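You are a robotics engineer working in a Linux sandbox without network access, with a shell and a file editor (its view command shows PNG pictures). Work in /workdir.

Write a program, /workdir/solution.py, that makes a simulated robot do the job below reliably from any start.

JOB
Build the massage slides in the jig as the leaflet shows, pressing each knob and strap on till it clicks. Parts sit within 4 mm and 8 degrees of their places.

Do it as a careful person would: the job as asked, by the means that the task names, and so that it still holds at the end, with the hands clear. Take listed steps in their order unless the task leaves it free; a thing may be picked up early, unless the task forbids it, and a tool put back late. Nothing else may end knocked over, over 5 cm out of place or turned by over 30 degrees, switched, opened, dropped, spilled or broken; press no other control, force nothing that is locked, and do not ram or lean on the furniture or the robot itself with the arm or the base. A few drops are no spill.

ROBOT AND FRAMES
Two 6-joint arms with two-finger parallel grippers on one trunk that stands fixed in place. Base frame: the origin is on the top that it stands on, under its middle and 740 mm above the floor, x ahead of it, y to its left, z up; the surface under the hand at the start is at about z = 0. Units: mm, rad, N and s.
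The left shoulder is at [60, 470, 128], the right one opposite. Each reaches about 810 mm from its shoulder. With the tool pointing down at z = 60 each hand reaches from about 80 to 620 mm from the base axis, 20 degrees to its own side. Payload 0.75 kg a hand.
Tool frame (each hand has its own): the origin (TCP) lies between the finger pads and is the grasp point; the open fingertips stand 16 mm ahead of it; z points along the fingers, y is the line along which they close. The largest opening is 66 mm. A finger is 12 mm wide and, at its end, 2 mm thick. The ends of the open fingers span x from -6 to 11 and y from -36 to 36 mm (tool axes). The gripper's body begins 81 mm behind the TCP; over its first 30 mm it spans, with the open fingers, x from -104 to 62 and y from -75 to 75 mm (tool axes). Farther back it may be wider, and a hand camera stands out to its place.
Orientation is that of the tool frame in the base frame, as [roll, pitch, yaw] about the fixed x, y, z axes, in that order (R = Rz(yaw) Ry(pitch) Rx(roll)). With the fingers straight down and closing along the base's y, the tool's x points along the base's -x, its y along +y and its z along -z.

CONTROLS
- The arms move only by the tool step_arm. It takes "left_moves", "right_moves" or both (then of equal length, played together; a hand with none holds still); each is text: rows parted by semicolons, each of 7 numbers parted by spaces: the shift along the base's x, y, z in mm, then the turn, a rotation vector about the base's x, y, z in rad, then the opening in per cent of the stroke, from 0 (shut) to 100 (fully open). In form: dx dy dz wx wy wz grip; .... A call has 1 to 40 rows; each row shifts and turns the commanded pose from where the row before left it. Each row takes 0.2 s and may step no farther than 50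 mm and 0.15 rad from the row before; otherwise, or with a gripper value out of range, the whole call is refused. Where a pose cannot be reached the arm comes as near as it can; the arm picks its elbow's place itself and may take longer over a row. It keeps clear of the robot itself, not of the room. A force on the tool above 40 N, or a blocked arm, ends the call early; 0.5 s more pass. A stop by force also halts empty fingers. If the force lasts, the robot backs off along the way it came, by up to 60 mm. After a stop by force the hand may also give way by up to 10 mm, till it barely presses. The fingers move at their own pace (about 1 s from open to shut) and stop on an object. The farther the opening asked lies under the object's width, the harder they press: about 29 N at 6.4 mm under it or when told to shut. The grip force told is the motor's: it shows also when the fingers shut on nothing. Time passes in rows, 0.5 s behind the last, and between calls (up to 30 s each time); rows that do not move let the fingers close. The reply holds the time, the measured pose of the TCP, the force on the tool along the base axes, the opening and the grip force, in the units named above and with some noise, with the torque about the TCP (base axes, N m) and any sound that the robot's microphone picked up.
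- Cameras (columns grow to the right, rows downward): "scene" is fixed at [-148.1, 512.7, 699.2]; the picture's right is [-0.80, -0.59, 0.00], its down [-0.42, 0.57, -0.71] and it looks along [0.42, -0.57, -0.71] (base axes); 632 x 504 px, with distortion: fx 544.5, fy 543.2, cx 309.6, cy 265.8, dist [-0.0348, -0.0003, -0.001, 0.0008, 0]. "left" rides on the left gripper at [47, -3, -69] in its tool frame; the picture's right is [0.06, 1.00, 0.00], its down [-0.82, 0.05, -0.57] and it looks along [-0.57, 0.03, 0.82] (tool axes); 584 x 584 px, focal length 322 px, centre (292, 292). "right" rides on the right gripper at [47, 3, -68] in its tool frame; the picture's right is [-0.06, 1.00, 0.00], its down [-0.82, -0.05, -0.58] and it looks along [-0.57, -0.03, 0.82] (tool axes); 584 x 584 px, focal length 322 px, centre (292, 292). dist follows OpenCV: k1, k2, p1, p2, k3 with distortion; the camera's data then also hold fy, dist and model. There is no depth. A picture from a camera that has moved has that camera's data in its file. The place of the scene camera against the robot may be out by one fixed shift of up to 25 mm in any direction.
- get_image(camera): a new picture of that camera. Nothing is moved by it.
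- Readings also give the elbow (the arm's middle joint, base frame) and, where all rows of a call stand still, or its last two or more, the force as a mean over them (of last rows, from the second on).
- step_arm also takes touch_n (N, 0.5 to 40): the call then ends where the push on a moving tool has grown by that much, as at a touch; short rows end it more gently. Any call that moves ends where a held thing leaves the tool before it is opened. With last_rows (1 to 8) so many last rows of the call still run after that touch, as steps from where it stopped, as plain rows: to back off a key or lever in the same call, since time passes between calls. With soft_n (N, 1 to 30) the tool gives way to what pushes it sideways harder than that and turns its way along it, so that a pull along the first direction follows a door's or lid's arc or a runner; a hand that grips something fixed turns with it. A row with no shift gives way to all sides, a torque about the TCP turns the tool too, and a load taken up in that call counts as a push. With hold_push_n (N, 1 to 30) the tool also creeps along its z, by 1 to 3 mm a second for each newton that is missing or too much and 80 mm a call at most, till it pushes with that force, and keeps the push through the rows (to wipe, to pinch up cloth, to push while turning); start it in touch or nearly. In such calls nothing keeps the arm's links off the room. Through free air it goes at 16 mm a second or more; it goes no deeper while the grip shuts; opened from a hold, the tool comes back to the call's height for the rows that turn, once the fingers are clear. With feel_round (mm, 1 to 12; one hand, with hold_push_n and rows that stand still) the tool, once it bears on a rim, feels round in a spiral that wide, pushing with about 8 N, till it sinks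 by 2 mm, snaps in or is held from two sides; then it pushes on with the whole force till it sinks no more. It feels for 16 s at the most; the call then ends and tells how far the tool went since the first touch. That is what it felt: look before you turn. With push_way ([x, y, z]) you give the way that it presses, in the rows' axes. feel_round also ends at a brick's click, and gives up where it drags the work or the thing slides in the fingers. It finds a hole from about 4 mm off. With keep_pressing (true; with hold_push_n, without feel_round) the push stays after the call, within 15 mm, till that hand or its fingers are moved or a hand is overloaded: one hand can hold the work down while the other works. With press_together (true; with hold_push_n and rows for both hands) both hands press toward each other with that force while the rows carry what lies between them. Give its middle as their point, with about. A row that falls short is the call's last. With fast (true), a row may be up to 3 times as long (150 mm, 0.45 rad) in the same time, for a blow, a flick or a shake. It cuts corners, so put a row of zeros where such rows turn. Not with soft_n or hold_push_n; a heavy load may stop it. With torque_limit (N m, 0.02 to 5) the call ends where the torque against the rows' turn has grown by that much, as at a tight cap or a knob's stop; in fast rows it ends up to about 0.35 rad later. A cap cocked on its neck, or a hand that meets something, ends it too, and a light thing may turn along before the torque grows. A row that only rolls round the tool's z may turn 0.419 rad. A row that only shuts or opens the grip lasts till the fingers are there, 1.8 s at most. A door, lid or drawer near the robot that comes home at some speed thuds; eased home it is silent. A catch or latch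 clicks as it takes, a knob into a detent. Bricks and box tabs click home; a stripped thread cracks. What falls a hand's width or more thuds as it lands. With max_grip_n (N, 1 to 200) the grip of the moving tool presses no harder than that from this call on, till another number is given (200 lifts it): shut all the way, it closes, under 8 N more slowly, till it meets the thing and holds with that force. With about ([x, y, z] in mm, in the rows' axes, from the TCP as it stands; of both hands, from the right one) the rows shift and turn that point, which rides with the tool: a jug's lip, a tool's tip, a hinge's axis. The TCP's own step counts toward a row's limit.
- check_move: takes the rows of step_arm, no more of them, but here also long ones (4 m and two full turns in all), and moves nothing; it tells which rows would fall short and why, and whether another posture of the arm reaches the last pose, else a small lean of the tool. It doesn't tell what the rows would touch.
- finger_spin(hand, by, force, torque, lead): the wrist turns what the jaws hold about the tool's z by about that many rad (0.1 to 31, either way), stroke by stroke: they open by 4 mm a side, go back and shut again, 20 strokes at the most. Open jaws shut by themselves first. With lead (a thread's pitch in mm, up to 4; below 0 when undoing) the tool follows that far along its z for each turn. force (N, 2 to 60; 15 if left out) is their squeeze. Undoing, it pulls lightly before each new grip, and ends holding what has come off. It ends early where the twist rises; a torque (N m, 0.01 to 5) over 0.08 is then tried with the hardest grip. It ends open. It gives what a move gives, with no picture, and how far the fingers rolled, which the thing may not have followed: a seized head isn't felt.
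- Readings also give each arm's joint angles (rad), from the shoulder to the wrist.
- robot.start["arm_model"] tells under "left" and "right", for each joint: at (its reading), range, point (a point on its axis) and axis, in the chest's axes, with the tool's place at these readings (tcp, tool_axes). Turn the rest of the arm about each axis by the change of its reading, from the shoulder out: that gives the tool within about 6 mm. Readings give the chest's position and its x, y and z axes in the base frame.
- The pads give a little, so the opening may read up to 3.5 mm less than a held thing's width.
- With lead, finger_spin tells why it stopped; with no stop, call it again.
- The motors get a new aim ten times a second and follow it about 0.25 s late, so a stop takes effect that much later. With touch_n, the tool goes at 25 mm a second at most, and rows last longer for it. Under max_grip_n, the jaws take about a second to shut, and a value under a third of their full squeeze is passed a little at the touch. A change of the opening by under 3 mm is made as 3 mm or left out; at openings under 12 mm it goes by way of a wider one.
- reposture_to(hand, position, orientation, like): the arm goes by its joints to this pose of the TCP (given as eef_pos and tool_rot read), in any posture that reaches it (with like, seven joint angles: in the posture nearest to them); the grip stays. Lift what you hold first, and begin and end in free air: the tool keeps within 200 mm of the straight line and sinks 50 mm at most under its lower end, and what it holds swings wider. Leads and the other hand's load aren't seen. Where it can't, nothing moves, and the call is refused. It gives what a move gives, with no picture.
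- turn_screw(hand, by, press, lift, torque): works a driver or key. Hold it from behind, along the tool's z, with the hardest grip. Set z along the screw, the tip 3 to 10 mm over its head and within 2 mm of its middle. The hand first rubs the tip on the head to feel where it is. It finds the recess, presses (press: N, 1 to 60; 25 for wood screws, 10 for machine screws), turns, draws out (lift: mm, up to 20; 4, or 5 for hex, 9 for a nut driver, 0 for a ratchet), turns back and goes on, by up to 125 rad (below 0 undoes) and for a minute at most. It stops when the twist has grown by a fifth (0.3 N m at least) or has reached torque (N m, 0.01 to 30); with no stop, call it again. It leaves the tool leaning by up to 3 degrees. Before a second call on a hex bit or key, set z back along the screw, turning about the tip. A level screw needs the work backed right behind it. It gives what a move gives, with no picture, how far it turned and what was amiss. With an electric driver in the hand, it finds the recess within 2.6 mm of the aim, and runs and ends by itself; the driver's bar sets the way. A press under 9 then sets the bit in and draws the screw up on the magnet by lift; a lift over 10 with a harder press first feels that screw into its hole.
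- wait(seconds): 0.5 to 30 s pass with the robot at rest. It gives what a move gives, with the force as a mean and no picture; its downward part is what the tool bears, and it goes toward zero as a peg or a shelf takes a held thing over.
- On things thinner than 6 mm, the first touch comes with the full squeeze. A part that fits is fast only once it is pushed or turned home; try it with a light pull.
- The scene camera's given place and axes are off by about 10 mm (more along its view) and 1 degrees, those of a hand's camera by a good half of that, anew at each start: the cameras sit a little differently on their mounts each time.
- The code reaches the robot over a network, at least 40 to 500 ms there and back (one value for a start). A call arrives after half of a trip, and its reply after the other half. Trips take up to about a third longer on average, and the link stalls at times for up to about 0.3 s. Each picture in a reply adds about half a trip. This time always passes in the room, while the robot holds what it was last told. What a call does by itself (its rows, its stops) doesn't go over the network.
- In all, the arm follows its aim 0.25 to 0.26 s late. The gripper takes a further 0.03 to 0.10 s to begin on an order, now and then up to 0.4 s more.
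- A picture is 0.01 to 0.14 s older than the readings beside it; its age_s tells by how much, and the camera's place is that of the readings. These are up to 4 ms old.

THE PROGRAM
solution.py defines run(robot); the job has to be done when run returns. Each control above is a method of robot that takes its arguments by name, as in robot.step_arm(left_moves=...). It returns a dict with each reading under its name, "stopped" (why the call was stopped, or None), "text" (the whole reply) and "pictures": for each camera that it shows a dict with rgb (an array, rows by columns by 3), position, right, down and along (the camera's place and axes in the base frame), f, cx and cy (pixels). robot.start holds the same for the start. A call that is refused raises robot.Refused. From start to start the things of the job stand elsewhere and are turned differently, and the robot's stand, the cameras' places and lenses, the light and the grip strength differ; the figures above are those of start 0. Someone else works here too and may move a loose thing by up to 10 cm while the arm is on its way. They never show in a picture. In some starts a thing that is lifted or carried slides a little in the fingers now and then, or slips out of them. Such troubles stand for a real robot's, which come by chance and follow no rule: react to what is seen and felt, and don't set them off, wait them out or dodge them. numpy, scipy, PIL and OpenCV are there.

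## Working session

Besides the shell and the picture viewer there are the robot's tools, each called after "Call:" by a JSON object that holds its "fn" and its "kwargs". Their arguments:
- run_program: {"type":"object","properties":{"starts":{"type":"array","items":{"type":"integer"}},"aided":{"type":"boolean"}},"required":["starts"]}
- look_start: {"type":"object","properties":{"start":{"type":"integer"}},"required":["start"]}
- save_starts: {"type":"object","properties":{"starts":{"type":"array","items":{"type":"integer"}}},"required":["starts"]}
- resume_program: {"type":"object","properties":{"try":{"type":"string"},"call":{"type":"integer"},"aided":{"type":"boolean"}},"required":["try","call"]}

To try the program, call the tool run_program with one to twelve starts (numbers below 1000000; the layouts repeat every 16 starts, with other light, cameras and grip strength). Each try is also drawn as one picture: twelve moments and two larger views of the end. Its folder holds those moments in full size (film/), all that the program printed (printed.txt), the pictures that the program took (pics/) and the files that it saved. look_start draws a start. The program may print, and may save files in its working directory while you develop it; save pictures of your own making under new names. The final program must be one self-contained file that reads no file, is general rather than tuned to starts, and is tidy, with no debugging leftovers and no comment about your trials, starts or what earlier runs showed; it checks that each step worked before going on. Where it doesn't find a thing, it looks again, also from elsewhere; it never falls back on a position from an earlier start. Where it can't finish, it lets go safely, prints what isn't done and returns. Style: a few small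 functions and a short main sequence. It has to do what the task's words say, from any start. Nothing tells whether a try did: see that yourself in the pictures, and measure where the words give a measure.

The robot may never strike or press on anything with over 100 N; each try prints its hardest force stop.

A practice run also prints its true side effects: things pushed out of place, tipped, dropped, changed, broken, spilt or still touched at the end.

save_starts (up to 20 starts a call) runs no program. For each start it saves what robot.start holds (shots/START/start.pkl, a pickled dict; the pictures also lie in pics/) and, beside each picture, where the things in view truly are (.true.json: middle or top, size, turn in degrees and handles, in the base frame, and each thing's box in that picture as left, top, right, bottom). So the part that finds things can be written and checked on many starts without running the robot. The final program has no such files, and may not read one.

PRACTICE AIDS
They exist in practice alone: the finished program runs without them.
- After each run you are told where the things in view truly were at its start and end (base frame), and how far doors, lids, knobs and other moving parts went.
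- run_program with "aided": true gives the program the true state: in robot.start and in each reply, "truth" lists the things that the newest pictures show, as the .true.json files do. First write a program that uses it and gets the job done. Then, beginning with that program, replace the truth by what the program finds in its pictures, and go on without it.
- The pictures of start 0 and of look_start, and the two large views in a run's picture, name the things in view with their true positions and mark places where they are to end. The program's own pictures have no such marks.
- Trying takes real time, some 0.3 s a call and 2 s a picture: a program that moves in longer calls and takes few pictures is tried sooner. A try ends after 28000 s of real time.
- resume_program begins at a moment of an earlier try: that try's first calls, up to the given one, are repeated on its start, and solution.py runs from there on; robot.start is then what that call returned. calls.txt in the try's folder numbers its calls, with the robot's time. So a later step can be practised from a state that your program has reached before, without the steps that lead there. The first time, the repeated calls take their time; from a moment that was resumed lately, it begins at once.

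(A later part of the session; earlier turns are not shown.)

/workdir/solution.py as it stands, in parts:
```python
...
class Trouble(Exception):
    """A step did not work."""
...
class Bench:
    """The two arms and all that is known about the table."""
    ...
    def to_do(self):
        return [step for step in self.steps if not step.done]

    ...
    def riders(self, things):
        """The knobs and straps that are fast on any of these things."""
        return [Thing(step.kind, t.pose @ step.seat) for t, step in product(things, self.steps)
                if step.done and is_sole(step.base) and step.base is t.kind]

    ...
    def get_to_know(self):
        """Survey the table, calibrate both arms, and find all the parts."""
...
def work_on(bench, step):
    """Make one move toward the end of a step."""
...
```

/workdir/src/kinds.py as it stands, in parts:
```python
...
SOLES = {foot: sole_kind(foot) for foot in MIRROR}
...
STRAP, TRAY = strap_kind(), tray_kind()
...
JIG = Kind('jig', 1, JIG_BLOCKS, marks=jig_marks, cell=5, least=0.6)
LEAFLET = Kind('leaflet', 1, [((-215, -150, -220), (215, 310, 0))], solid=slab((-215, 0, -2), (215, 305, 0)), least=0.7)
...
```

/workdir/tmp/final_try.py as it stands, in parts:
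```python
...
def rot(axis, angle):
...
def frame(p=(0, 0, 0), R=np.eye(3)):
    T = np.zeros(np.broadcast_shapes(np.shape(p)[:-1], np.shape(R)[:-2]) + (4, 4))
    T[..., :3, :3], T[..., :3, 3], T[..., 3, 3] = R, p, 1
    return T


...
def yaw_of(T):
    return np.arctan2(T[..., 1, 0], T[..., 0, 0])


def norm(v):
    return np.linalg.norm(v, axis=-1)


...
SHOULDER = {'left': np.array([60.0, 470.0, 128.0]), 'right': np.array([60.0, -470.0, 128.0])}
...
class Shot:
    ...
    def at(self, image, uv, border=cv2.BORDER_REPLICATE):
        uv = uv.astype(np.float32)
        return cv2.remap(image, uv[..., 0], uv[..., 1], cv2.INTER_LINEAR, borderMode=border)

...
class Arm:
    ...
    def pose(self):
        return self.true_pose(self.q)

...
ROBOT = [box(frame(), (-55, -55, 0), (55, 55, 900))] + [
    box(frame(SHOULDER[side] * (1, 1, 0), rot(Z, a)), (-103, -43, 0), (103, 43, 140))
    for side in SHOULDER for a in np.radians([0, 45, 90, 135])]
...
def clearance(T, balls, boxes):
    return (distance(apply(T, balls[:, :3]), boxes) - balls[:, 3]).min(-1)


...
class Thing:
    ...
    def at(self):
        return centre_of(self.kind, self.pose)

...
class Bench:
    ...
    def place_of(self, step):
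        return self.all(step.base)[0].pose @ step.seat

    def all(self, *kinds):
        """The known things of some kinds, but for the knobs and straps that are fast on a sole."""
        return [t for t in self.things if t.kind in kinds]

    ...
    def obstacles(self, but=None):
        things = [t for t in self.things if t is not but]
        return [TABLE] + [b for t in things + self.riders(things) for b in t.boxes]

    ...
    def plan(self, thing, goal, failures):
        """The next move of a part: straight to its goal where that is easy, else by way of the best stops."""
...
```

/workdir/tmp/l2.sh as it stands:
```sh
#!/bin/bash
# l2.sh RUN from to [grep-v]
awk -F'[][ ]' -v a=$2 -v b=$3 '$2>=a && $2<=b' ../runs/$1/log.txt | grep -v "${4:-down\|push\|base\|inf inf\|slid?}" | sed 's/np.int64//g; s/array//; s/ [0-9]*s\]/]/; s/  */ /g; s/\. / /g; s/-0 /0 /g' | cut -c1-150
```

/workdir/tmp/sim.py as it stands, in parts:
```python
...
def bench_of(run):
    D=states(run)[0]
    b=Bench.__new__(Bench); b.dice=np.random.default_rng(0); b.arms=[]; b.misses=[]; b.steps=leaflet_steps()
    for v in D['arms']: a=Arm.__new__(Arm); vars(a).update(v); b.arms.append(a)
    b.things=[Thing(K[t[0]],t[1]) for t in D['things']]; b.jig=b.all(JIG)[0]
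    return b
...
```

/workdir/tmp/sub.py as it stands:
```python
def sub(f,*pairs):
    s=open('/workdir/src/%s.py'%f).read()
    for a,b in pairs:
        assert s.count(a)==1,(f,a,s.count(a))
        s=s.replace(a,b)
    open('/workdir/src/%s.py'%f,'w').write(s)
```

View /workdir/tmp/m.png

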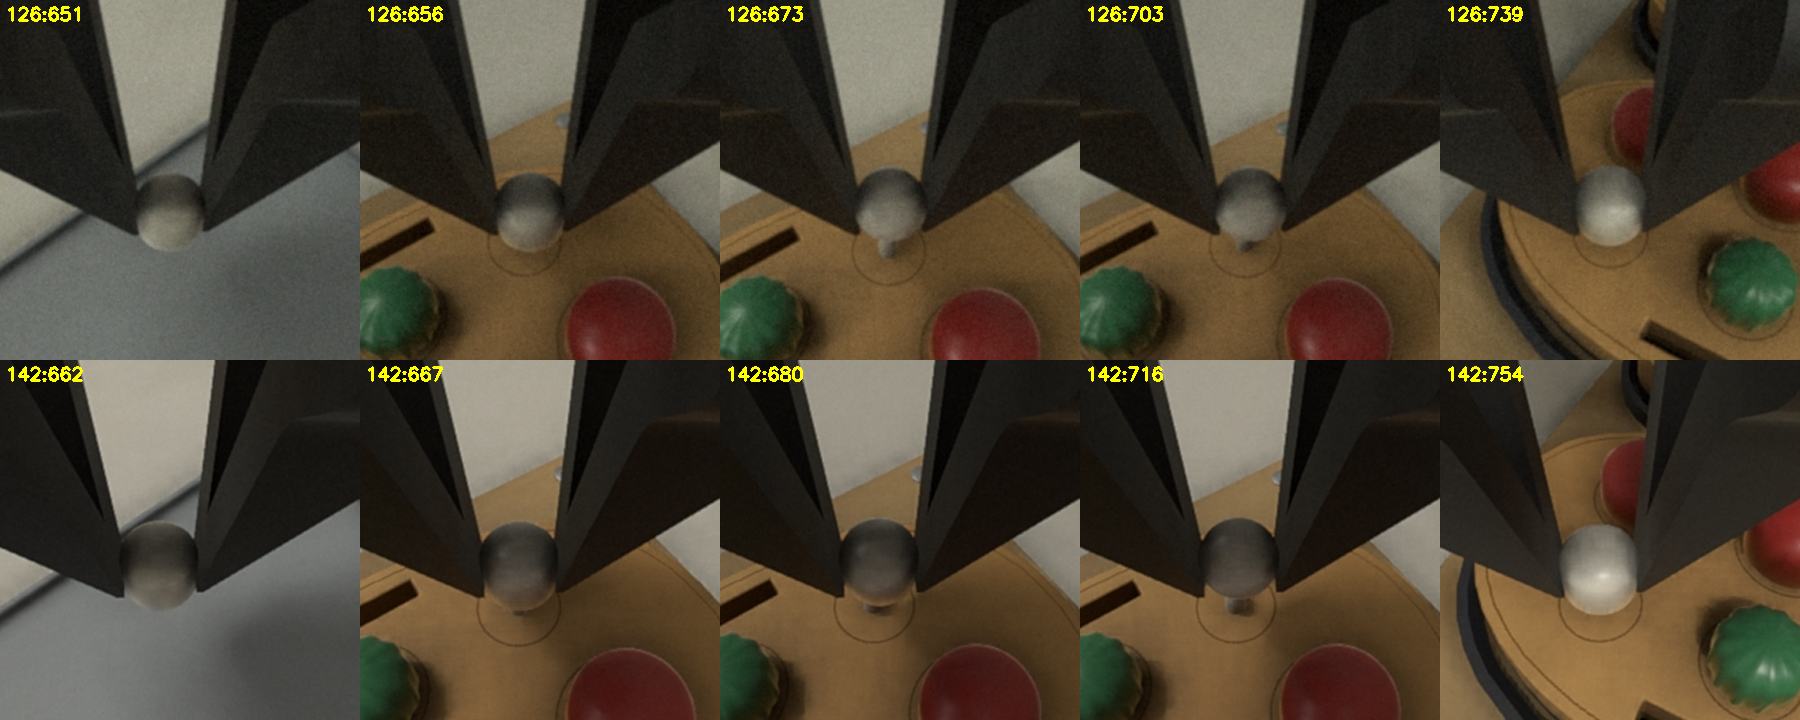

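```bash
cd /workdir/tmp; python3 - <<'EOF'
from sim import *
for n in (96,97,98,99,100,101,102,103,104,105,108,110):
    b = bench_of('028_start%d' % n); yj = b.jig.at[1]
    print(n, 'jig %d,%d' % tuple(b.jig.at[:2]), ' '.join('%s(%d,%d)' % (t.kind.name[:2], t.at[0], t.at[1] - yj) for t in b.all(*SOLES.values(), STRAP, TRAY)), 'leaf', (b.all(LEAFLET)[0].pose[:2, 3] - (0, yj)).round(), round(np.degrees(yaw_of(b.all(LEAFLET)[0].pose))))
EOF
cat > rnd.py <<'EOF'
"""Random places for soles and straps: is there always a plan?"""
from sim import *
rng = np.random.default_rng(int(sys.argv[1])); bad = 0; hops = []
for trial in range(int(sys.argv[2])):
    run = '028_start%d' % rng.choice([105, 97, 96, 98, 108, 101, 110]); b = bench_of(run); yj = b.jig.at[1]
    which = rng.choice([0, 1, 18, 19]); st = b.steps[which]
    if which > 1:
        for s in b.steps[:18]:
            t = b.all(s.kind)[0]; t.pose = b.place_of(s); s.done = True; s.base is JIG or b.things.remove(t)
        t = sorted(b.all(STRAP), key=lambda t: t.at[1])[which - 18]
    else:
        t = b.all(st.kind)[0]
    side = 1 if which % 2 else -1
    while True:
        p = (rng.uniform(100, 540), yj + side * rng.uniform(300, 520), 0) if which < 2 else (rng.uniform(350, 650), yj + side * rng.uniform(170, 480), 0)
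        t.pose = frame(p, rot(Z, rng.uniform(0, 7))) @ st.kind.rests[0].poses[0]
        if clearance(t.pose, np.array(st.kind.balls, float), b.obstacles(t)[1:] + ROBOT) > 12: break
    first = t.pose; goal = b.place_of(st)
    for k in range(6):
        try: h = b.plan(t, goal, 0)
        except Trouble:
            bad += 1; print('NO WAY', run, 'yj %d' % yj, st.kind.name, 'hop', k, np.round(p[:2]), round(np.degrees(yaw_of(first))), 'reach', [int(norm((np.array(p) - s)[:2])) for s in SHOULDER.values()], flush=True); break
        t.pose = h.target
        if h.last: hops.append(k + 1); break
    else: print('LOOP', run, st.kind.name, p)
print('bad', bad, 'hops', np.bincount(hops))
EOF
export OMP_NUM_THREADS=1; (timeout 560 python3 rnd.py 1 80 > o1.txt 2>&1 &) ; timeout 560 python3 rnd.py 2 80 > o2.txt 2>&1; sleep 5; cat o1.txt o2.txt
```

```text
96 jig 318,-105 ri(344,-403) le(277,411) tr(288,-213) tr(282,248) st(626,-294) st(609,326) leaf [471.  18.] -78
97 jig 319,-51 ri(243,-434) le(262,436) tr(210,218) tr(291,-209) st(478,-197) st(566,235) leaf [555. -66.] -88
98 jig 325,-146 ri(342,-429) le(128,375) tr(303,222) tr(284,-212) st(477,-253) st(449,440) leaf [512.  83.] -97
99 jig 312,-101 ri(421,-446) le(201,392) tr(246,-249) tr(166,202) st(510,-286) st(551,306) leaf [515.  -1.] -79
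100 jig 315,-101 ri(400,-477) le(258,393) tr(258,-231) tr(239,204) st(477,215) st(439,-164) leaf [556.  68.] -92
101 jig 324,-295 ri(225,-439) le(297,389) tr(239,205) tr(331,-202) st(512,-318) st(548,351) leaf [543.   5.] -86
102 jig 327,-200 ri(256,-446) le(394,419) tr(324,-201) tr(279,200) st(594,-275) st(579,369) leaf [504.  37.] -99
103 jig 315,-96 ri(328,-454) le(256,422) tr(269,-212) tr(344,243) st(540,278) st(558,-329) leaf [519. -30.] -95
104 jig 323,-93 ri(380,-462) le(509,391) tr(298,-208) tr(180,177) st(505,-259) st(431,194) leaf [544.  28.] -83
105 jig 321,-1 ri(272,-388) le(351,449) tr(330,-205) tr(227,199) st(484,265) st(589,-292) leaf [556.  29.] -89
108 jig 320,-202 ri(180,-399) le(329,430) tr(298,-200) tr(360,230) st(484,-386) st(560,296) leaf [494. -73.] -87
110 jig 315,-301 ri(204,-448) le(413,409) tr(295,-228) tr(316,223) st(476,-216) st(566,275) leaf [550. -50.] -94
bad 0 hops [ 0 30 42  8]
bad 0 hops [ 0 32 35 13]
```

```bash
cd /workdir/tmp; grep -l "pop" ../runs/02[0-8]*/log.txt | xargs -n1 dirname | xargs -n1 basename | tr '\n' ' '; echo; n=$(grep -m1 pop ../runs/027_start83/log.txt | sed 's/^\[\([0-9]*\).*/\1/'); echo pop at $n; ./l2.sh 027_start83 $((n-32)) $((n+14)) 'inf inf\|slid?' | cut -c1-130
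```

```text
023_start38 024_start62 025_start67 027_start83 
pop at 241
[209] down 7.5 [-0.06 0.49 7.33] [0.5 0 2.7]
[210] down 5.0 [0.52 0.15 5.57] [-0.3 -0.4 3.8]
[211] down 2.5 [0.07 0.08 1.15] [-1.1 -0.9 3.1]
[212] down 0.0 [0.5 0.76 0.71] [ 0.5 1.2 12.4]
[213] push [0.51 0.78 0.5 ] [ 0.8 1.3 14.5]
[214] said: ['heard: snap']
[214] push [ 0.1 0.58 -0.3 ] [ 2 2.6 17.7]
[217] DONE 3 red knob
[217] plan red knob 2 cost 0.03 0.03 grip ((1), (0)) to 1 [ 393.33 -139.3 29.8 ] -89.56
[219] lying red knob 1.0 48 [-0.96 -0.51 -0.02 0 0 -0.01] truth None
[222] gripped 22.7 [-0.6 1.2 6.2] [0.97 0.34 1.76 0 0 0 ]
[224] held 1.0 [ 1.08 1.06 -0.01 0 0 0 ] [ 0.95 -0.04 18.67] open 22.7
[224] DROP [389.6, -147.3, 85.7] 22.7
[227] TROUBLE the right arm was stopped
[231] hunt ['red knob'] [ 383.28 -150.62 0 ]
[234] found red knob [ 382.55 -152.46 38.14] up 1.0 1.0 45 truth (([-20.55, 12.46, 0.86]), 0)
[236] found red knob [ 382.2 -152.91 38.13] up 1.0 1.0 45 truth (([-20.2 , 12.91, 0.87]), 0)
[236] plan red knob 130 cost 0.38 5.62 grip ((1), (0)) to 19 [ 390 -459.17 0 ] 0.0
[238] lying red knob 1.0 48 [ 0.22 -0.92 -0.02 0 0 0.02] truth (([-20.44, 13.83, 0.89]), 0)
[241] said: ['heard: pop']
[241] gripped 22.2 [-0.8 0.4 10.2] [-0.15 -1.95 -1.73 0.01 0 0 ]
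[243] held 0.77 [-0.18 1.71 -0.32 0 0 0 ] [ 1.24 -0.44 20.11] open 22.1
[245] held 1.0 [-1.2 0.33 -2.87 0 0 0 ] [ 0.17 0.18 22.98] open 22.1
[246] down 20 [-0.9 -0.15 20.28] [-0.1 -0.2 2.7]
[246] DROP [397.2, -460.1, 39.7] 22.1
[249] TROUBLE the red knob was stopped on its way down
[253] hunt ['red knob'] [ 388.65 -459.39 0 ]
```

```bash
cd /workdir/tmp; python3 - <<'EOF'
from sub import sub
sub('arm', ("""                raise Trouble('the %s arm was stopped' % self.side)
""", """                raise Trouble('the %s arm was stopped (%s)' % (self.side, self.reply['stopped'] or 'out of reach'))
"""))
sub('work', ("""def run(robot):
    bench = Bench(robot)
    try:
        bench.get_to_know()
        while bench.to_do:
            work_on(bench, bench.to_do[0])
        sounds = [sound for arm in bench.arms for sound in arm.sounds]
        all_fast = sounds.count('snap') - sounds.count('pop') >= len(bench.riders(bench.things))
        print('Both slides are built.' if all_fast else 'Not done: a part was heard to come loose again.')
    except (Trouble, robot.Refused) as why:
""", """def all_fast(bench):
    \"\"\"Whether every knob and strap has clicked on, and none has been heard to come off since.\"\"\"
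    sounds = [sound for arm in bench.arms for sound in arm.sounds]
    return sounds.count('snap') - sounds.count('pop') >= len(bench.riders(bench.things))


def run(robot):
    bench = Bench(robot)
    try:
        bench.get_to_know()
        while bench.to_do:
            work_on(bench, bench.to_do[0])
        print('Both slides are built.' if all_fast(bench) else 'Not done: a part was heard to come loose again.')
    except Exception as why:        # whatever stops the job, the hands must let go safely
"""))
EOF
cd ..; python3 final.py; cp solution.py tmp/final_v2.py; diff tmp/final_v1.py solution.py; grep -n -i "trial\|start [0-9]\|run 0\|debug\|TODO" solution.py; head -20 solution.py
```

```text
1646 lines
big find_marks 30
unused in leaflet_marks {'T', 'shot'}
big calibrate 27
unused in marks {'rough'}
undefined set()
594c594
<                 raise Trouble('the %s arm was stopped' % self.side)
---
>                 raise Trouble('the %s arm was stopped (%s)' % (self.side, self.reply['stopped'] or 'out of reach'))
1629a1630,1635
> def all_fast(bench):
>     """Whether every knob and strap has clicked on, and none has been heard to come off since."""
>     sounds = [sound for arm in bench.arms for sound in arm.sounds]
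>     return sounds.count('snap') - sounds.count('pop') >= len(bench.riders(bench.things))
> 
> 
1636,1639c1642,1643
<         sounds = [sound for arm in bench.arms for sound in arm.sounds]
<         all_fast = sounds.count('snap') - sounds.count('pop') >= len(bench.riders(bench.things))
<         print('Both slides are built.' if all_fast else 'Not done: a part was heard to come loose again.')
<     except (Trouble, robot.Refused) as why:
---
>         print('Both slides are built.' if all_fast(bench) else 'Not done: a part was heard to come loose again.')
>     except Exception as why:        # whatever stops the job, the hands must let go safely
"""Builds the two massage slides in their jig: the soles, then the red, green and white knobs, then the straps.

Everything is found with the hand cameras, by fitting models of the things to the pictures, and the arms' errors are
calibrated on the jig. Each part is looked at before it is taken, measured in the fingers, lined up with its place in
one picture and pressed until it clicks. A part that has gone is searched for. Lengths are in mm, poses are 4 x 4
matrices in the base frame. The main sequence is run(), at the end.
"""
import re
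from collections import namedtuple
from contextlib import suppress
from copy import copy
from itertools import product

import cv2
import numpy as np
from scipy import ndimage, optimize
from scipy.spatial.transform import Rotation

# ---------------------------------------------------------------- geometry (all of it also takes stacks of poses)
```

Call:
{"fn": "run_program", "kwargs": {"starts": [144,145,146,147,148,149,150,151,152,153,154,155]}}

```text
start 144: the program ran to its end; ended at 1785 s after 844 calls; force stops 0; side effects: none; picture: runs/031_start144/film.png
truly, at the start (base frame, mm): left-foot massage sole middle [277.0, 312.0, 15.0], turned 94.0 degrees; right-foot massage sole middle [358.0, -502.0, 15.0], turned 77.0 degrees; large red knob middle [299.0, 129.0, 12.0], turned -99.0 degrees; ribbed green knob middle [347.0, 121.0, 11.0], turned -99.0 degrees; small white knob middle [307.0, 176.0, 11.0], turned -99.0 degrees; ribbed green knob middle [260.0, 184.0, 11.0], turned -99.0 degrees; large red knob middle [205.0, 144.0, 12.0], turned -99.0 degrees; ribbed green knob middle [252.0, 137.0, 11.0], turned -99.0 degrees; large red knob middle [354.0, 168.0, 12.0], turned -99.0 degrees; small white knob middle [212.0, 192.0, 11.0], turned -99.0 degrees; sandal strap middle [606.0, 232.0, 26.0], turned 15.0 degrees; large red knob middle [313.0, -344.0, 12.0], turned -103.0 degrees; ribbed green knob middle [231.0, -275.0, 11.0], turned -103.0 degrees; small white knob middle [220.0, -321.0, 11.0], turned -103.0 degrees; ribbed green knob middle [277.0, -286.0, 11.0], turned -103.0 degrees; large red knob middle [266.0, -333.0, 12.0], turned -103.0 degrees
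truly, at the end (base frame, mm): left-foot massage sole middle [319.0, -45.0, 24.0], turned -90.0 degrees; right-foot massage sole middle [321.0, -157.0, 24.0], turned -90.0 degrees; large red knob middle [362.0, -61.0, 39.0], turned -131.0 degrees; ribbed green knob middle [328.0, -40.0, 39.0], turned -98.0 degrees; large red knob middle [225.0, -45.0, 39.0], turned -100.0 degrees; ribbed green knob middle [261.0, -45.0, 39.0], turned -83.0 degrees; small white knob middle [295.0, -49.0, 38.0], turned 95.0 degrees; sandal strap middle [360.0, -44.0, 53.0], turned -89.0 degrees; ribbed green knob middle [263.0, -157.0, 39.0], turned -106.0 degrees; small white knob middle [297.0, -153.0, 38.0], turned -105.0 degrees; ribbed green knob middle [330.0, -161.0, 39.0], turned -107.0 degrees; large red knob middle [227.0, -157.0, 39.0], turned -75.0 degrees; ribbed green knob middle [364.0, -174.0, 39.0], turned -87.0 degrees; large red knob middle [405.0, -141.0, 39.0], turned -89.0 degrees; sandal strap middle [362.0, -157.0, 53.0], turned -90.0 degrees; orange left-foot toddler slide middle [300.0, -875.0, 24.0], turned 93.0 degrees
Trying again: the left sole is not where it was.
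Trying again: the left sole does not lie flat in its pocket.
Both slides are built.

start 145: the program ran to its end; ended at 1592 s after 765 calls; force stops 0; side effects: none; picture: runs/031_start145/film.png
truly, at the start (base frame, mm): left-foot massage sole middle [266.0, 386.0, 15.0], turned -58.0 degrees; right-foot massage sole middle [249.0, -486.0, 15.0], turned 162.0 degrees; large red knob middle [245.0, 142.0, 12.0], turned -77.0 degrees; ribbed green knob middle [292.0, 153.0, 11.0], turned -77.0 degrees; small white knob middle [235.0, 189.0, 11.0], turned -77.0 degrees; ribbed green knob middle [188.0, 179.0, 11.0], turned -77.0 degrees; large red knob middle [152.0, 121.0, 12.0], turned -77.0 degrees; ribbed green knob middle [199.0, 132.0, 11.0], turned -77.0 degrees; large red knob middle [282.0, 200.0, 12.0], turned -77.0 degrees; small white knob middle [141.0, 168.0, 11.0], turned -77.0 degrees; sandal strap middle [567.0, 186.0, 26.0], turned 121.0 degrees; large red knob middle [312.0, -289.0, 12.0], turned -95.0 degrees; ribbed green knob middle [220.0, -232.0, 11.0], turned -95.0 degrees; small white knob middle [216.0, -280.0, 11.0], turned -95.0 degrees; ribbed green knob middle [268.0, -236.0, 11.0], turned -95.0 degrees; large red knob middle [264.0, -284.0, 12.0], turned -95.0 degrees
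truly, at the end (base frame, mm): left-foot massage sole middle [319.0, 6.0, 24.0], turned -90.0 degrees; right-foot massage sole middle [319.0, -107.0, 24.0], turned -90.0 degrees; small white knob middle [399.0, 24.0, 38.0], turned -75.0 degrees; ribbed green knob middle [261.0, 5.0, 39.0], turned -60.0 degrees; large red knob middle [225.0, 5.0, 39.0], turned -80.0 degrees; ribbed green knob middle [328.0, 10.0, 39.0], turned -75.0 degrees; large red knob middle [403.0, -9.0, 39.0], turned -60.0 degrees; small white knob middle [295.0, 2.0, 38.0], turned -49.0 degrees; sandal strap middle [360.0, 6.0, 53.0], turned -89.0 degrees; ribbed green knob middle [261.0, -107.0, 39.0], turned -112.0 degrees; small white knob middle [295.0, -103.0, 38.0], turned -97.0 degrees; ribbed green knob middle [328.0, -111.0, 39.0], turned -81.0 degrees; large red knob middle [225.0, -106.0, 39.0], turned -82.0 degrees; large red knob middle [403.0, -92.0, 39.0], turned -94.0 degrees; small white knob middle [399.0, -126.0, 38.0], turned -82.0 degrees; sandal strap middle [360.0, -107.0, 53.0], turned 89.0 degrees
Trying again: the left sole is not seen under the red knob.
Trying again: the left arm was stopped (stopped in row 29 (left hand): the held thing left the tool; the commanded pose is now the measured one).
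Both slides are built.

start 146: the program ran to its end; ended at 1516 s after 783 calls; force stops 0; side effects: none; picture: runs/031_start146/film.png
truly, at the start (base frame, mm): left-foot massage sole middle [125.0, 228.0, 15.0], turned -100.0 degrees; right-foot massage sole middle [333.0, -581.0, 15.0], turned -84.0 degrees; large red knob middle [326.0, 44.0, 12.0], turned -92.0 degrees; ribbed green knob middle [374.0, 43.0, 11.0], turned -92.0 degrees; small white knob middle [327.0, 92.0, 11.0], turned -92.0 degrees; ribbed green knob middle [279.0, 94.0, 11.0], turned -92.0 degrees; large red knob middle [230.0, 47.0, 12.0], turned -92.0 degrees; ribbed green knob middle [278.0, 46.0, 11.0], turned -92.0 degrees; large red knob middle [375.0, 91.0, 12.0], turned -92.0 degrees; small white knob middle [231.0, 95.0, 11.0], turned -92.0 degrees; sandal strap middle [447.0, 292.0, 26.0], turned -124.0 degrees; large red knob middle [301.0, -387.0, 12.0], turned -86.0 degrees; ribbed green knob middle [202.0, -346.0, 11.0], turned -86.0 degrees; small white knob middle [205.0, -394.0, 11.0], turned -86.0 degrees; ribbed green knob middle [250.0, -343.0, 11.0], turned -86.0 degrees; large red knob middle [253.0, -391.0, 12.0], turned -86.0 degrees
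truly, at the end (base frame, mm): left-foot massage sole middle [319.0, -95.0, 24.0], turned -90.0 degrees; right-foot massage sole middle [319.0, -207.0, 24.0], turned -90.0 degrees; large red knob middle [362.0, -112.0, 39.0], turned -107.0 degrees; ribbed green knob middle [328.0, -91.0, 39.0], turned -119.0 degrees; large red knob middle [225.0, -95.0, 39.0], turned -108.0 degrees; ribbed green knob middle [261.0, -95.0, 39.0], turned -106.0 degrees; small white knob middle [295.0, -99.0, 38.0], turned -135.0 degrees; sandal strap middle [360.0, -95.0, 53.0], turned -90.0 degrees; ribbed green knob middle [261.0, -207.0, 39.0], turned -86.0 degrees; small white knob middle [295.0, -203.0, 38.0], turned 171.0 degrees; ribbed green knob middle [328.0, -211.0, 39.0], turned -70.0 degrees; large red knob middle [225.0, -207.0, 39.0], turned -42.0 degrees; large red knob middle [403.0, -191.0, 39.0], turned -70.0 degrees; sandal strap middle [360.0, -207.0, 53.0], turned 90.0 degrees; star charm middle [316.0, 515.0, 15.0], turned -65.0 degrees; flower charm middle [215.0, 515.0, 15.0], turned -165.0 degrees
Both slides are built.

start 147: the program ran to its end; ended at 1910 s after 798 calls; force stops 0; side effects: none; picture: runs/031_start147/film.png
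truly, at the start (base frame, mm): left-foot massage sole middle [203.0, 292.0, 15.0], turned -95.0 degrees; right-foot massage sole middle [431.0, -547.0, 15.0], turned 68.0 degrees; large red knob middle [206.0, 79.0, 12.0], turned -78.0 degrees; ribbed green knob middle [253.0, 89.0, 11.0], turned -78.0 degrees; small white knob middle [197.0, 126.0, 11.0], turned -78.0 degrees; ribbed green knob middle [150.0, 116.0, 11.0], turned -78.0 degrees; large red knob middle [112.0, 60.0, 12.0], turned -78.0 degrees; ribbed green knob middle [159.0, 69.0, 11.0], turned -78.0 degrees; large red knob middle [244.0, 136.0, 12.0], turned -78.0 degrees; small white knob middle [103.0, 107.0, 11.0], turned -78.0 degrees; sandal strap middle [553.0, 210.0, 26.0], turned 172.0 degrees; large red knob middle [292.0, -357.0, 12.0], turned -69.0 degrees; ribbed green knob middle [185.0, -347.0, 11.0], turned -69.0 degrees; small white knob middle [202.0, -392.0, 11.0], turned -69.0 degrees; ribbed green knob middle [230.0, -330.0, 11.0], turned -69.0 degrees; large red knob middle [247.0, -375.0, 12.0], turned -69.0 degrees
truly, at the end (base frame, mm): left-foot massage sole middle [319.0, -45.0, 24.0], turned -90.0 degrees; right-foot massage sole middle [319.0, -157.0, 24.0], turned -90.0 degrees; large red knob middle [362.0, -62.0, 39.0], turned -108.0 degrees; ribbed green knob middle [261.0, -45.0, 39.0], turned -50.0 degrees; large red knob middle [225.0, -45.0, 39.0], turned -142.0 degrees; ribbed green knob middle [328.0, -41.0, 39.0], turned -123.0 degrees; small white knob middle [295.0, -49.0, 38.0], turned 99.0 degrees; sandal strap middle [360.0, -45.0, 53.0], turned -90.0 degrees; ribbed green knob middle [261.0, -157.0, 39.0], turned -69.0 degrees; small white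 knob middle [295.0, -153.0, 38.0], turned -57.0 degrees; ribbed green knob middle [328.0, -161.0, 39.0], turned -68.0 degrees; large red knob middle [225.0, -157.0, 39.0], turned -40.0 degrees; ribbed green knob middle [362.0, -174.0, 39.0], turned -54.0 degrees; large red knob middle [403.0, -142.0, 39.0], turned -56.0 degrees; sandal strap middle [360.0, -157.0, 53.0], turned 90.0 degrees; flower charm middle [215.0, 565.0, 15.0], turned -165.0 degrees
Trying again: the fingers shut beside the green knob.
Both slides are built.

start 148: the program ran to its end; ended at 1773 s after 749 calls; force stops 0; side effects: none; picture: runs/031_start148/film.png
truly, at the start (base frame, mm): left-foot massage sole middle [264.0, 293.0, 15.0], turned -111.0 degrees; right-foot massage sole middle [402.0, -578.0, 15.0], turned -35.0 degrees; large red knob middle [262.0, 77.0, 12.0], turned -97.0 degrees; ribbed green knob middle [310.0, 71.0, 11.0], turned -97.0 degrees; small white knob middle [268.0, 125.0, 11.0], turned -97.0 degrees; ribbed green knob middle [220.0, 130.0, 11.0], turned -97.0 degrees; large red knob middle [167.0, 88.0, 12.0], turned -97.0 degrees; ribbed green knob middle [214.0, 83.0, 11.0], turned -97.0 degrees; large red knob middle [315.0, 119.0, 12.0], turned -97.0 degrees; small white knob middle [172.0, 136.0, 11.0], turned -97.0 degrees; sandal strap middle [480.0, 116.0, 26.0], turned 69.0 degrees; large red knob middle [280.0, -358.0, 12.0], turned -98.0 degrees; ribbed green knob middle [191.0, -297.0, 11.0], turned -98.0 degrees; small white knob middle [185.0, -345.0, 11.0], turned -98.0 degrees; ribbed green knob middle [239.0, -304.0, 11.0], turned -98.0 degrees; large red knob middle [232.0, -351.0, 12.0], turned -98.0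 degrees
truly, at the end (base frame, mm): left-foot massage sole middle [319.0, -45.0, 24.0], turned -90.0 degrees; right-foot massage sole middle [320.0, -157.0, 24.0], turned -90.0 degrees; large red knob middle [362.0, -62.0, 39.0], turned -38.0 degrees; ribbed green knob middle [362.0, -28.0, 39.0], turned -98.0 degrees; small white knob middle [399.0, -27.0, 38.0], turned -82.0 degrees; ribbed green knob middle [328.0, -40.0, 39.0], turned 68.0 degrees; large red knob middle [225.0, -44.0, 39.0], turned -97.0 degrees; ribbed green knob middle [261.0, -44.0, 39.0], turned -120.0 degrees; small white knob middle [295.0, -48.0, 38.0], turned 24.0 degrees; sandal strap middle [360.0, -45.0, 53.0], turned 90.0 degrees; ribbed green knob middle [262.0, -157.0, 39.0], turned -97.0 degrees; small white knob middle [296.0, -153.0, 38.0], turned -98.0 degrees; ribbed green knob middle [329.0, -161.0, 39.0], turned -98.0 degrees; large red knob middle [226.0, -158.0, 39.0], turned -66.0 degrees; large red knob middle [404.0, -141.0, 39.0], turned -75.0 degrees; sandal strap middle [361.0, -157.0, 53.0], turned 91.0 degrees
Both slides are built.

start 149: the program ran to its end; ended at 1389 s after 664 calls; force stops 0; side effects: none; picture: runs/031_start149/film.png
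truly, at the start (base frame, mm): left-foot massage sole middle [296.0, 90.0, 15.0], turned -70.0 degrees; right-foot massage sole middle [217.0, -741.0, 15.0], turned 35.0 degrees; large red knob middle [266.0, -117.0, 12.0], turned -84.0 degrees; ribbed green knob middle [314.0, -112.0, 11.0], turned -84.0 degrees; small white knob middle [261.0, -69.0, 11.0], turned -84.0 degrees; ribbed green knob middle [213.0, -75.0, 11.0], turned -84.0 degrees; large red knob middle [171.0, -128.0, 12.0], turned -84.0 degrees; ribbed green knob middle [218.0, -122.0, 11.0], turned -84.0 degrees; large red knob middle [309.0, -64.0, 12.0], turned -84.0 degrees; small white knob middle [165.0, -80.0, 11.0], turned -84.0 degrees; sandal strap middle [546.0, 51.0, 26.0], turned 91.0 degrees; large red knob middle [348.0, -527.0, 12.0], turned -92.0 degrees; ribbed green knob middle [253.0, -477.0, 11.0], turned -92.0 degrees; small white knob middle [252.0, -525.0, 11.0], turned -92.0 degrees; ribbed green knob middle [301.0, -478.0, 11.0], turned -92.0 degrees; large red knob middle [300.0, -526.0, 12.0], turned -92.0 degrees
truly, at the end (base frame, mm): left-foot massage sole middle [319.0, -243.0, 24.0], turned -90.0 degrees; right-foot massage sole middle [319.0, -355.0, 24.0], turned -90.0 degrees; ribbed green knob middle [261.0, -244.0, 39.0], turned -113.0 degrees; large red knob middle [225.0, -244.0, 39.0], turned -98.0 degrees; ribbed green knob middle [327.0, -239.0, 39.0], turned -113.0 degrees; small white knob middle [295.0, -248.0, 38.0], turned -113.0 degrees; sandal strap middle [360.0, -243.0, 53.0], turned -90.0 degrees; ribbed green knob middle [261.0, -355.0, 39.0], turned -61.0 degrees; small white knob middle [295.0, -351.0, 38.0], turned -46.0 degrees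; ribbed green knob middle [328.0, -359.0, 39.0], turned -60.0 degrees; large red knob middle [225.0, -355.0, 39.0], turned -46.0 degrees; large red knob middle [403.0, -339.0, 39.0], turned -61.0 degrees; small white knob middle [399.0, -373.0, 38.0], turned -45.0 degrees; sandal strap middle [360.0, -355.0, 53.0], turned -90.0 degrees; plain teal right-foot slide middle [300.0, 743.0, 30.0], turned -86.0 degrees; right knob tray middle [324.0, -503.0, 4.0], turned -91.0 degrees
Both slides are built.

start 150: the program ran to its end; ended at 1398 s after 729 calls; force stops 0; side effects: sample sign was pushed out of place; picture: runs/031_start150/film.png
truly, at the start (base frame, mm): left-foot massage sole middle [386.0, 217.0, 15.0], turned -34.0 degrees; right-foot massage sole middle [245.0, -644.0, 15.0], turned 79.0 degrees; large red knob middle [299.0, -20.0, 12.0], turned -88.0 degrees; ribbed green knob middle [347.0, -18.0, 11.0], turned -88.0 degrees; small white knob middle [297.0, 28.0, 11.0], turned -88.0 degrees; ribbed green knob middle [249.0, 25.0, 11.0], turned -88.0 degrees; large red knob middle [203.0, -25.0, 12.0], turned -88.0 degrees; ribbed green knob middle [251.0, -23.0, 11.0], turned -88.0 degrees; large red knob middle [345.0, 30.0, 12.0], turned -88.0 degrees; sandal strap middle [570.0, 166.0, 26.0], turned 156.0 degrees; large red knob middle [343.0, -422.0, 12.0], turned -83.0 degrees; ribbed green knob middle [242.0, -386.0, 11.0], turned -83.0 degrees; small white knob middle [247.0, -434.0, 11.0], turned -83.0 degrees; ribbed green knob middle [289.0, -380.0, 11.0], turned -83.0 degrees; large red knob middle [295.0, -428.0, 12.0], turned -83.0 degrees; ribbed green knob middle [337.0, -375.0, 11.0], turned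 -83.0 degrees
truly, at the end (base frame, mm): left-foot massage sole middle [320.0, -143.0, 24.0], turned -90.0 degrees; right-foot massage sole middle [321.0, -255.0, 24.0], turned -90.0 degrees; ribbed green knob middle [363.0, -126.0, 39.0], turned -86.0 degrees; ribbed green knob middle [329.0, -139.0, 39.0], turned -118.0 degrees; large red knob middle [226.0, -143.0, 39.0], turned -103.0 degrees; ribbed green knob middle [262.0, -143.0, 39.0], turned -100.0 degrees; small white knob middle [296.0, -147.0, 38.0], turned -119.0 degrees; sandal strap middle [361.0, -143.0, 53.0], turned 90.0 degrees; large red knob middle [364.0, -238.0, 39.0], turned -54.0 degrees; ribbed green knob middle [263.0, -255.0, 39.0], turned -54.0 degrees; small white knob middle [297.0, -251.0, 38.0], turned -52.0 degrees; ribbed green knob middle [330.0, -259.0, 39.0], turned -69.0 degrees; large red knob middle [227.0, -255.0, 39.0], turned -52.0 degrees; small white knob middle [401.0, -273.0, 38.0], turned -34.0 degrees; sandal strap middle [362.0, -255.0, 53.0], turned 90.0 degrees; heart charm middle [264.0, 465.0, 15.0], turned -110.0 degrees
Both slides are built.

start 151: the program ran to its end; ended at 1673 s after 791 calls; force stops 0; side effects: none; picture: runs/031_start151/film.png
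truly, at the start (base frame, mm): left-foot massage sole middle [263.0, 324.0, 15.0], turned -98.0 degrees; right-foot massage sole middle [331.0, -553.0, 15.0], turned 9.0 degrees; large red knob middle [371.0, 120.0, 12.0], turned -99.0 degrees; ribbed green knob middle [418.0, 112.0, 11.0], turned -99.0 degrees; small white knob middle [379.0, 167.0, 11.0], turned -99.0 degrees; ribbed green knob middle [331.0, 175.0, 11.0], turned -99.0 degrees; large red knob middle [276.0, 135.0, 12.0], turned -99.0 degrees; ribbed green knob middle [323.0, 128.0, 11.0], turned -99.0 degrees; large red knob middle [426.0, 159.0, 12.0], turned -99.0 degrees; small white knob middle [284.0, 183.0, 11.0], turned -99.0 degrees; sandal strap middle [548.0, 177.0, 26.0], turned -1.0 degrees; large red knob middle [297.0, -332.0, 12.0], turned -92.0 degrees; ribbed green knob middle [203.0, -281.0, 11.0], turned -92.0 degrees; small white knob middle [201.0, -329.0, 11.0], turned -92.0 degrees; ribbed green knob middle [251.0, -283.0, 11.0], turned -92.0 degrees; large red knob middle [249.0, -331.0, 12.0], turned -92.0 degrees
truly, at the end (base frame, mm): left-foot massage sole middle [320.0, -43.0, 24.0], turned -90.0 degrees; right-foot massage sole middle [321.0, -155.0, 24.0], turned -90.0 degrees; large red knob middle [363.0, -60.0, 39.0], turned -112.0 degrees; ribbed green knob middle [363.0, -26.0, 39.0], turned -158.0 degrees; small white knob middle [400.0, -25.0, 38.0], turned -96.0 degrees; ribbed green knob middle [329.0, -39.0, 39.0], turned 109.0 degrees; large red knob middle [226.0, -43.0, 39.0], turned -115.0 degrees; ribbed green knob middle [262.0, -43.0, 39.0], turned -84.0 degrees; large red knob middle [404.0, -59.0, 39.0], turned -162.0 degrees; small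 white knob middle [296.0, -47.0, 38.0], turned -176.0 degrees; sandal strap middle [361.0, -43.0, 53.0], turned -90.0 degrees; ribbed green knob middle [263.0, -155.0, 39.0], turned -106.0 degrees; small white knob middle [297.0, -151.0, 38.0], turned -92.0 degrees; ribbed green knob middle [330.0, -159.0, 39.0], turned -92.0 degrees; large red knob middle [227.0, -155.0, 39.0], turned -78.0 degrees; ribbed green knob middle [364.0, -172.0, 39.0], turned -93.0 degrees
Trying again: the right sole is not where it was.
Both slides are built.

start 152: the program ran to its end; ended at 1977 s after 736 calls; force stops 0; side effects: none; picture: runs/031_start152/film.png
truly, at the start (base frame, mm): left-foot massage sole middle [514.0, 287.0, 15.0], turned 89.0 degrees; right-foot massage sole middle [364.0, -564.0, 15.0], turned -15.0 degrees; large red knob middle [260.0, 78.0, 12.0], turned -99.0 degrees; ribbed green knob middle [308.0, 70.0, 11.0], turned -99.0 degrees; small white knob middle [268.0, 125.0, 11.0], turned -99.0 degrees; ribbed green knob middle [221.0, 133.0, 11.0], turned -99.0 degrees; large red knob middle [166.0, 94.0, 12.0], turned -99.0 degrees; ribbed green knob middle [213.0, 86.0, 11.0], turned -99.0 degrees; large red knob middle [316.0, 118.0, 12.0], turned -99.0 degrees; small white knob middle [173.0, 141.0, 11.0], turned -99.0 degrees; sandal strap middle [431.0, 94.0, 26.0], turned 118.0 degrees; large red knob middle [312.0, -328.0, 12.0], turned -88.0 degrees; ribbed green knob middle [214.0, -284.0, 11.0], turned -88.0 degrees; small white knob middle [216.0, -332.0, 11.0], turned -88.0 degrees; ribbed green knob middle [262.0, -282.0, 11.0], turned -88.0 degrees; large red knob middle [264.0, -330.0, 12.0], turned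 -88.0 degrees
truly, at the end (base frame, mm): left-foot massage sole middle [319.0, -43.0, 24.0], turned -90.0 degrees; right-foot massage sole middle [319.0, -156.0, 24.0], turned -89.0 degrees; large red knob middle [362.0, -60.0, 39.0], turned -97.0 degrees; small white knob middle [399.0, -25.0, 38.0], turned -52.0 degrees; ribbed green knob middle [328.0, -39.0, 39.0], turned -68.0 degrees; large red knob middle [225.0, -43.0, 39.0], turned -97.0 degrees; ribbed green knob middle [261.0, -43.0, 39.0], turned -66.0 degrees; large red knob middle [403.0, -59.0, 39.0], turned -147.0 degrees; small white knob middle [295.0, -47.0, 38.0], turned -65.0 degrees; sandal strap middle [360.0, -43.0, 53.0], turned 90.0 degrees; ribbed green knob middle [261.0, -156.0, 39.0], turned -102.0 degrees; small white knob middle [295.0, -152.0, 38.0], turned -86.0 degrees; ribbed green knob middle [328.0, -160.0, 39.0], turned -84.0 degrees; large red knob middle [225.0, -157.0, 39.0], turned -71.0 degrees; ribbed green knob middle [362.0, -172.0, 39.0], turned -88.0 degrees; large red knob middle [402.0, -139.0, 39.0], turned -86.0 degrees
Trying again: the white knob is not where it was.
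Both slides are built.

start 153: the program ran to its end; ended at 1613 s after 689 calls; force stops 0; side effects: none; picture: runs/031_start153/film.png
truly, at the start (base frame, mm): left-foot massage sole middle [350.0, 450.0, 15.0], turned 58.0 degrees; right-foot massage sole middle [272.0, -390.0, 15.0], turned 63.0 degrees; large red knob middle [246.0, 175.0, 12.0], turned -94.0 degrees; ribbed green knob middle [294.0, 171.0, 11.0], turned -94.0 degrees; small white knob middle [250.0, 223.0, 11.0], turned -94.0 degrees; ribbed green knob middle [202.0, 226.0, 11.0], turned -94.0 degrees; large red knob middle [150.0, 182.0, 12.0], turned -94.0 degrees; ribbed green knob middle [198.0, 178.0, 11.0], turned -94.0 degrees; large red knob middle [298.0, 219.0, 12.0], turned -94.0 degrees; small white knob middle [154.0, 230.0, 11.0], turned -94.0 degrees; sandal strap middle [482.0, 266.0, 26.0], turned 173.0 degrees; large red knob middle [354.0, -226.0, 12.0], turned -93.0 degrees; ribbed green knob middle [261.0, -173.0, 11.0], turned -93.0 degrees; small white knob middle [258.0, -221.0, 11.0], turned -93.0 degrees; ribbed green knob middle [308.0, -176.0, 11.0], turned -93.0 degrees; large red knob middle [306.0, -224.0, 12.0], turned -93.0 degrees
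truly, at the end (base frame, mm): left-foot massage sole middle [319.0, 57.0, 24.0], turned -90.0 degrees; right-foot massage sole middle [319.0, -55.0, 24.0], turned -90.0 degrees; ribbed green knob middle [362.0, 74.0, 39.0], turned -95.0 degrees; ribbed green knob middle [328.0, 61.0, 39.0], turned -94.0 degrees; large red knob middle [225.0, 57.0, 39.0], turned -78.0 degrees; ribbed green knob middle [261.0, 57.0, 39.0], turned -81.0 degrees; large red knob middle [403.0, 41.0, 39.0], turned -97.0 degrees; small white knob middle [295.0, 53.0, 38.0], turned -64.0 degrees; sandal strap middle [360.0, 57.0, 53.0], turned -90.0 degrees; large red knob middle [362.0, -38.0, 39.0], turned -77.0 degrees; ribbed green knob middle [261.0, -55.0, 39.0], turned -109.0 degrees; small white knob middle [295.0, -51.0, 38.0], turned -92.0 degrees; ribbed green knob middle [328.0, -59.0, 39.0], turned -78.0 degrees; large red knob middle [225.0, -56.0, 39.0], turned -78.0 degrees; large red knob middle [403.0, -39.0, 39.0], turned -91.0 degrees; small white knob middle [399.0, -73.0, 38.0], turned -78.0 degrees
Both slides are built.

start 154: the program ran to its end; ended at 1673 s after 738 calls; force stops 0; side effects: none; picture: runs/031_start154/film.png
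truly, at the start (base frame, mm): left-foot massage sole middle [234.0, 324.0, 15.0], turned -169.0 degrees; right-foot massage sole middle [347.0, -460.0, 15.0], turned 96.0 degrees; large red knob middle [327.0, 74.0, 12.0], turned -90.0 degrees; ribbed green knob middle [375.0, 74.0, 11.0], turned -90.0 degrees; small white knob middle [327.0, 122.0, 11.0], turned -90.0 degrees; ribbed green knob middle [279.0, 122.0, 11.0], turned -90.0 degrees; large red knob middle [231.0, 75.0, 12.0], turned -90.0 degrees; ribbed green knob middle [279.0, 74.0, 11.0], turned -90.0 degrees; large red knob middle [375.0, 122.0, 12.0], turned -90.0 degrees; small white knob middle [231.0, 123.0, 11.0], turned -90.0 degrees; sandal strap middle [462.0, 232.0, 26.0], turned 179.0 degrees; large red knob middle [283.0, -322.0, 12.0], turned -86.0 degrees; ribbed green knob middle [184.0, -280.0, 11.0], turned -86.0 degrees; small white knob middle [188.0, -328.0, 11.0], turned -86.0 degrees; ribbed green knob middle [232.0, -277.0, 11.0], turned -86.0 degrees; large red knob middle [235.0, -325.0, 12.0], turned -86.0 degrees
truly, at the end (base frame, mm): left-foot massage sole middle [321.0, -44.0, 24.0], turned -90.0 degrees; right-foot massage sole middle [321.0, -157.0, 24.0], turned -90.0 degrees; small white knob middle [402.0, -26.0, 38.0], turned -91.0 degrees; ribbed green knob middle [330.0, -40.0, 39.0], turned -92.0 degrees; large red knob middle [227.0, -43.0, 39.0], turned -90.0 degrees; ribbed green knob middle [263.0, -44.0, 39.0], turned -77.0 degrees; large red knob middle [405.0, -60.0, 39.0], turned 150.0 degrees; small white knob middle [297.0, -48.0, 38.0], turned -78.0 degrees; sandal strap middle [362.0, -44.0, 53.0], turned -90.0 degrees; ribbed green knob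 middle [263.0, -157.0, 39.0], turned -104.0 degrees; small white knob middle [297.0, -153.0, 38.0], turned -88.0 degrees; ribbed green knob middle [330.0, -161.0, 39.0], turned -88.0 degrees; large red knob middle [227.0, -157.0, 39.0], turned -73.0 degrees; sandal strap middle [362.0, -157.0, 53.0], turned -90.0 degrees; flower charm middle [265.0, 515.0, 15.0], turned -80.0 degrees; fish charm middle [315.0, 515.0, 15.0], turned -55.0 degrees
Trying again: the red knob has been moved.
Both slides are built.

start 155: the program ran to its end; ended at 1701 s after 790 calls; force stops 0; side effects: none; picture: runs/031_start155/film.png
truly, at the start (base frame, mm): left-foot massage sole middle [235.0, 293.0, 15.0], turned -79.0 degrees; right-foot massage sole middle [332.0, -589.0, 15.0], turned -18.0 degrees; large red knob middle [316.0, 103.0, 12.0], turned -87.0 degrees; ribbed green knob middle [364.0, 105.0, 11.0], turned -87.0 degrees; small white knob middle [313.0, 151.0, 11.0], turned -87.0 degrees; ribbed green knob middle [265.0, 148.0, 11.0], turned -87.0 degrees; large red knob middle [220.0, 97.0, 12.0], turned -87.0 degrees; ribbed green knob middle [268.0, 100.0, 11.0], turned -87.0 degrees; large red knob middle [361.0, 153.0, 12.0], turned -87.0 degrees; small white knob middle [218.0, 145.0, 11.0], turned -87.0 degrees; sandal strap middle [460.0, 242.0, 26.0], turned 92.0 degrees; large red knob middle [305.0, -361.0, 12.0], turned -81.0 degrees; ribbed green knob middle [202.0, -329.0, 11.0], turned -81.0 degrees; small white knob middle [210.0, -376.0, 11.0], turned -81.0 degrees; ribbed green knob middle [250.0, -321.0, 11.0], turned -81.0 degrees; large red knob middle [257.0, -368.0, 12.0], turned -81.0 degrees
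truly, at the end (base frame, mm): left-foot massage sole middle [319.0, -44.0, 24.0], turned -90.0 degrees; right-foot massage sole middle [320.0, -156.0, 24.0], turned -90.0 degrees; large red knob middle [362.0, -61.0, 39.0], turned -133.0 degrees; small white knob middle [399.0, -26.0, 38.0], turned -101.0 degrees; ribbed green knob middle [261.0, -43.0, 39.0], turned -73.0 degrees; large red knob middle [225.0, -43.0, 39.0], turned -102.0 degrees; ribbed green knob middle [328.0, -39.0, 39.0], turned -87.0 degrees; small white knob middle [295.0, -47.0, 38.0], turned 124.0 degrees; sandal strap middle [360.0, -44.0, 53.0], turned -90.0 degrees; ribbed green knob middle [262.0, -156.0, 39.0], turned -80.0 degrees; small white knob middle [296.0, -152.0, 38.0], turned -80.0 degrees; ribbed green knob middle [329.0, -160.0, 39.0], turned -79.0 degrees; large red knob middle [226.0, -156.0, 39.0], turned -51.0 degrees; ribbed green knob middle [363.0, -172.0, 39.0], turned -63.0 degrees; large red knob middle [404.0, -139.0, 39.0], turned -67.0 degrees; small white knob middle [400.0, -173.0, 38.0], turned -49.0 degrees
Trying again: the red knob is not where it was.
Both slides are built.
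```

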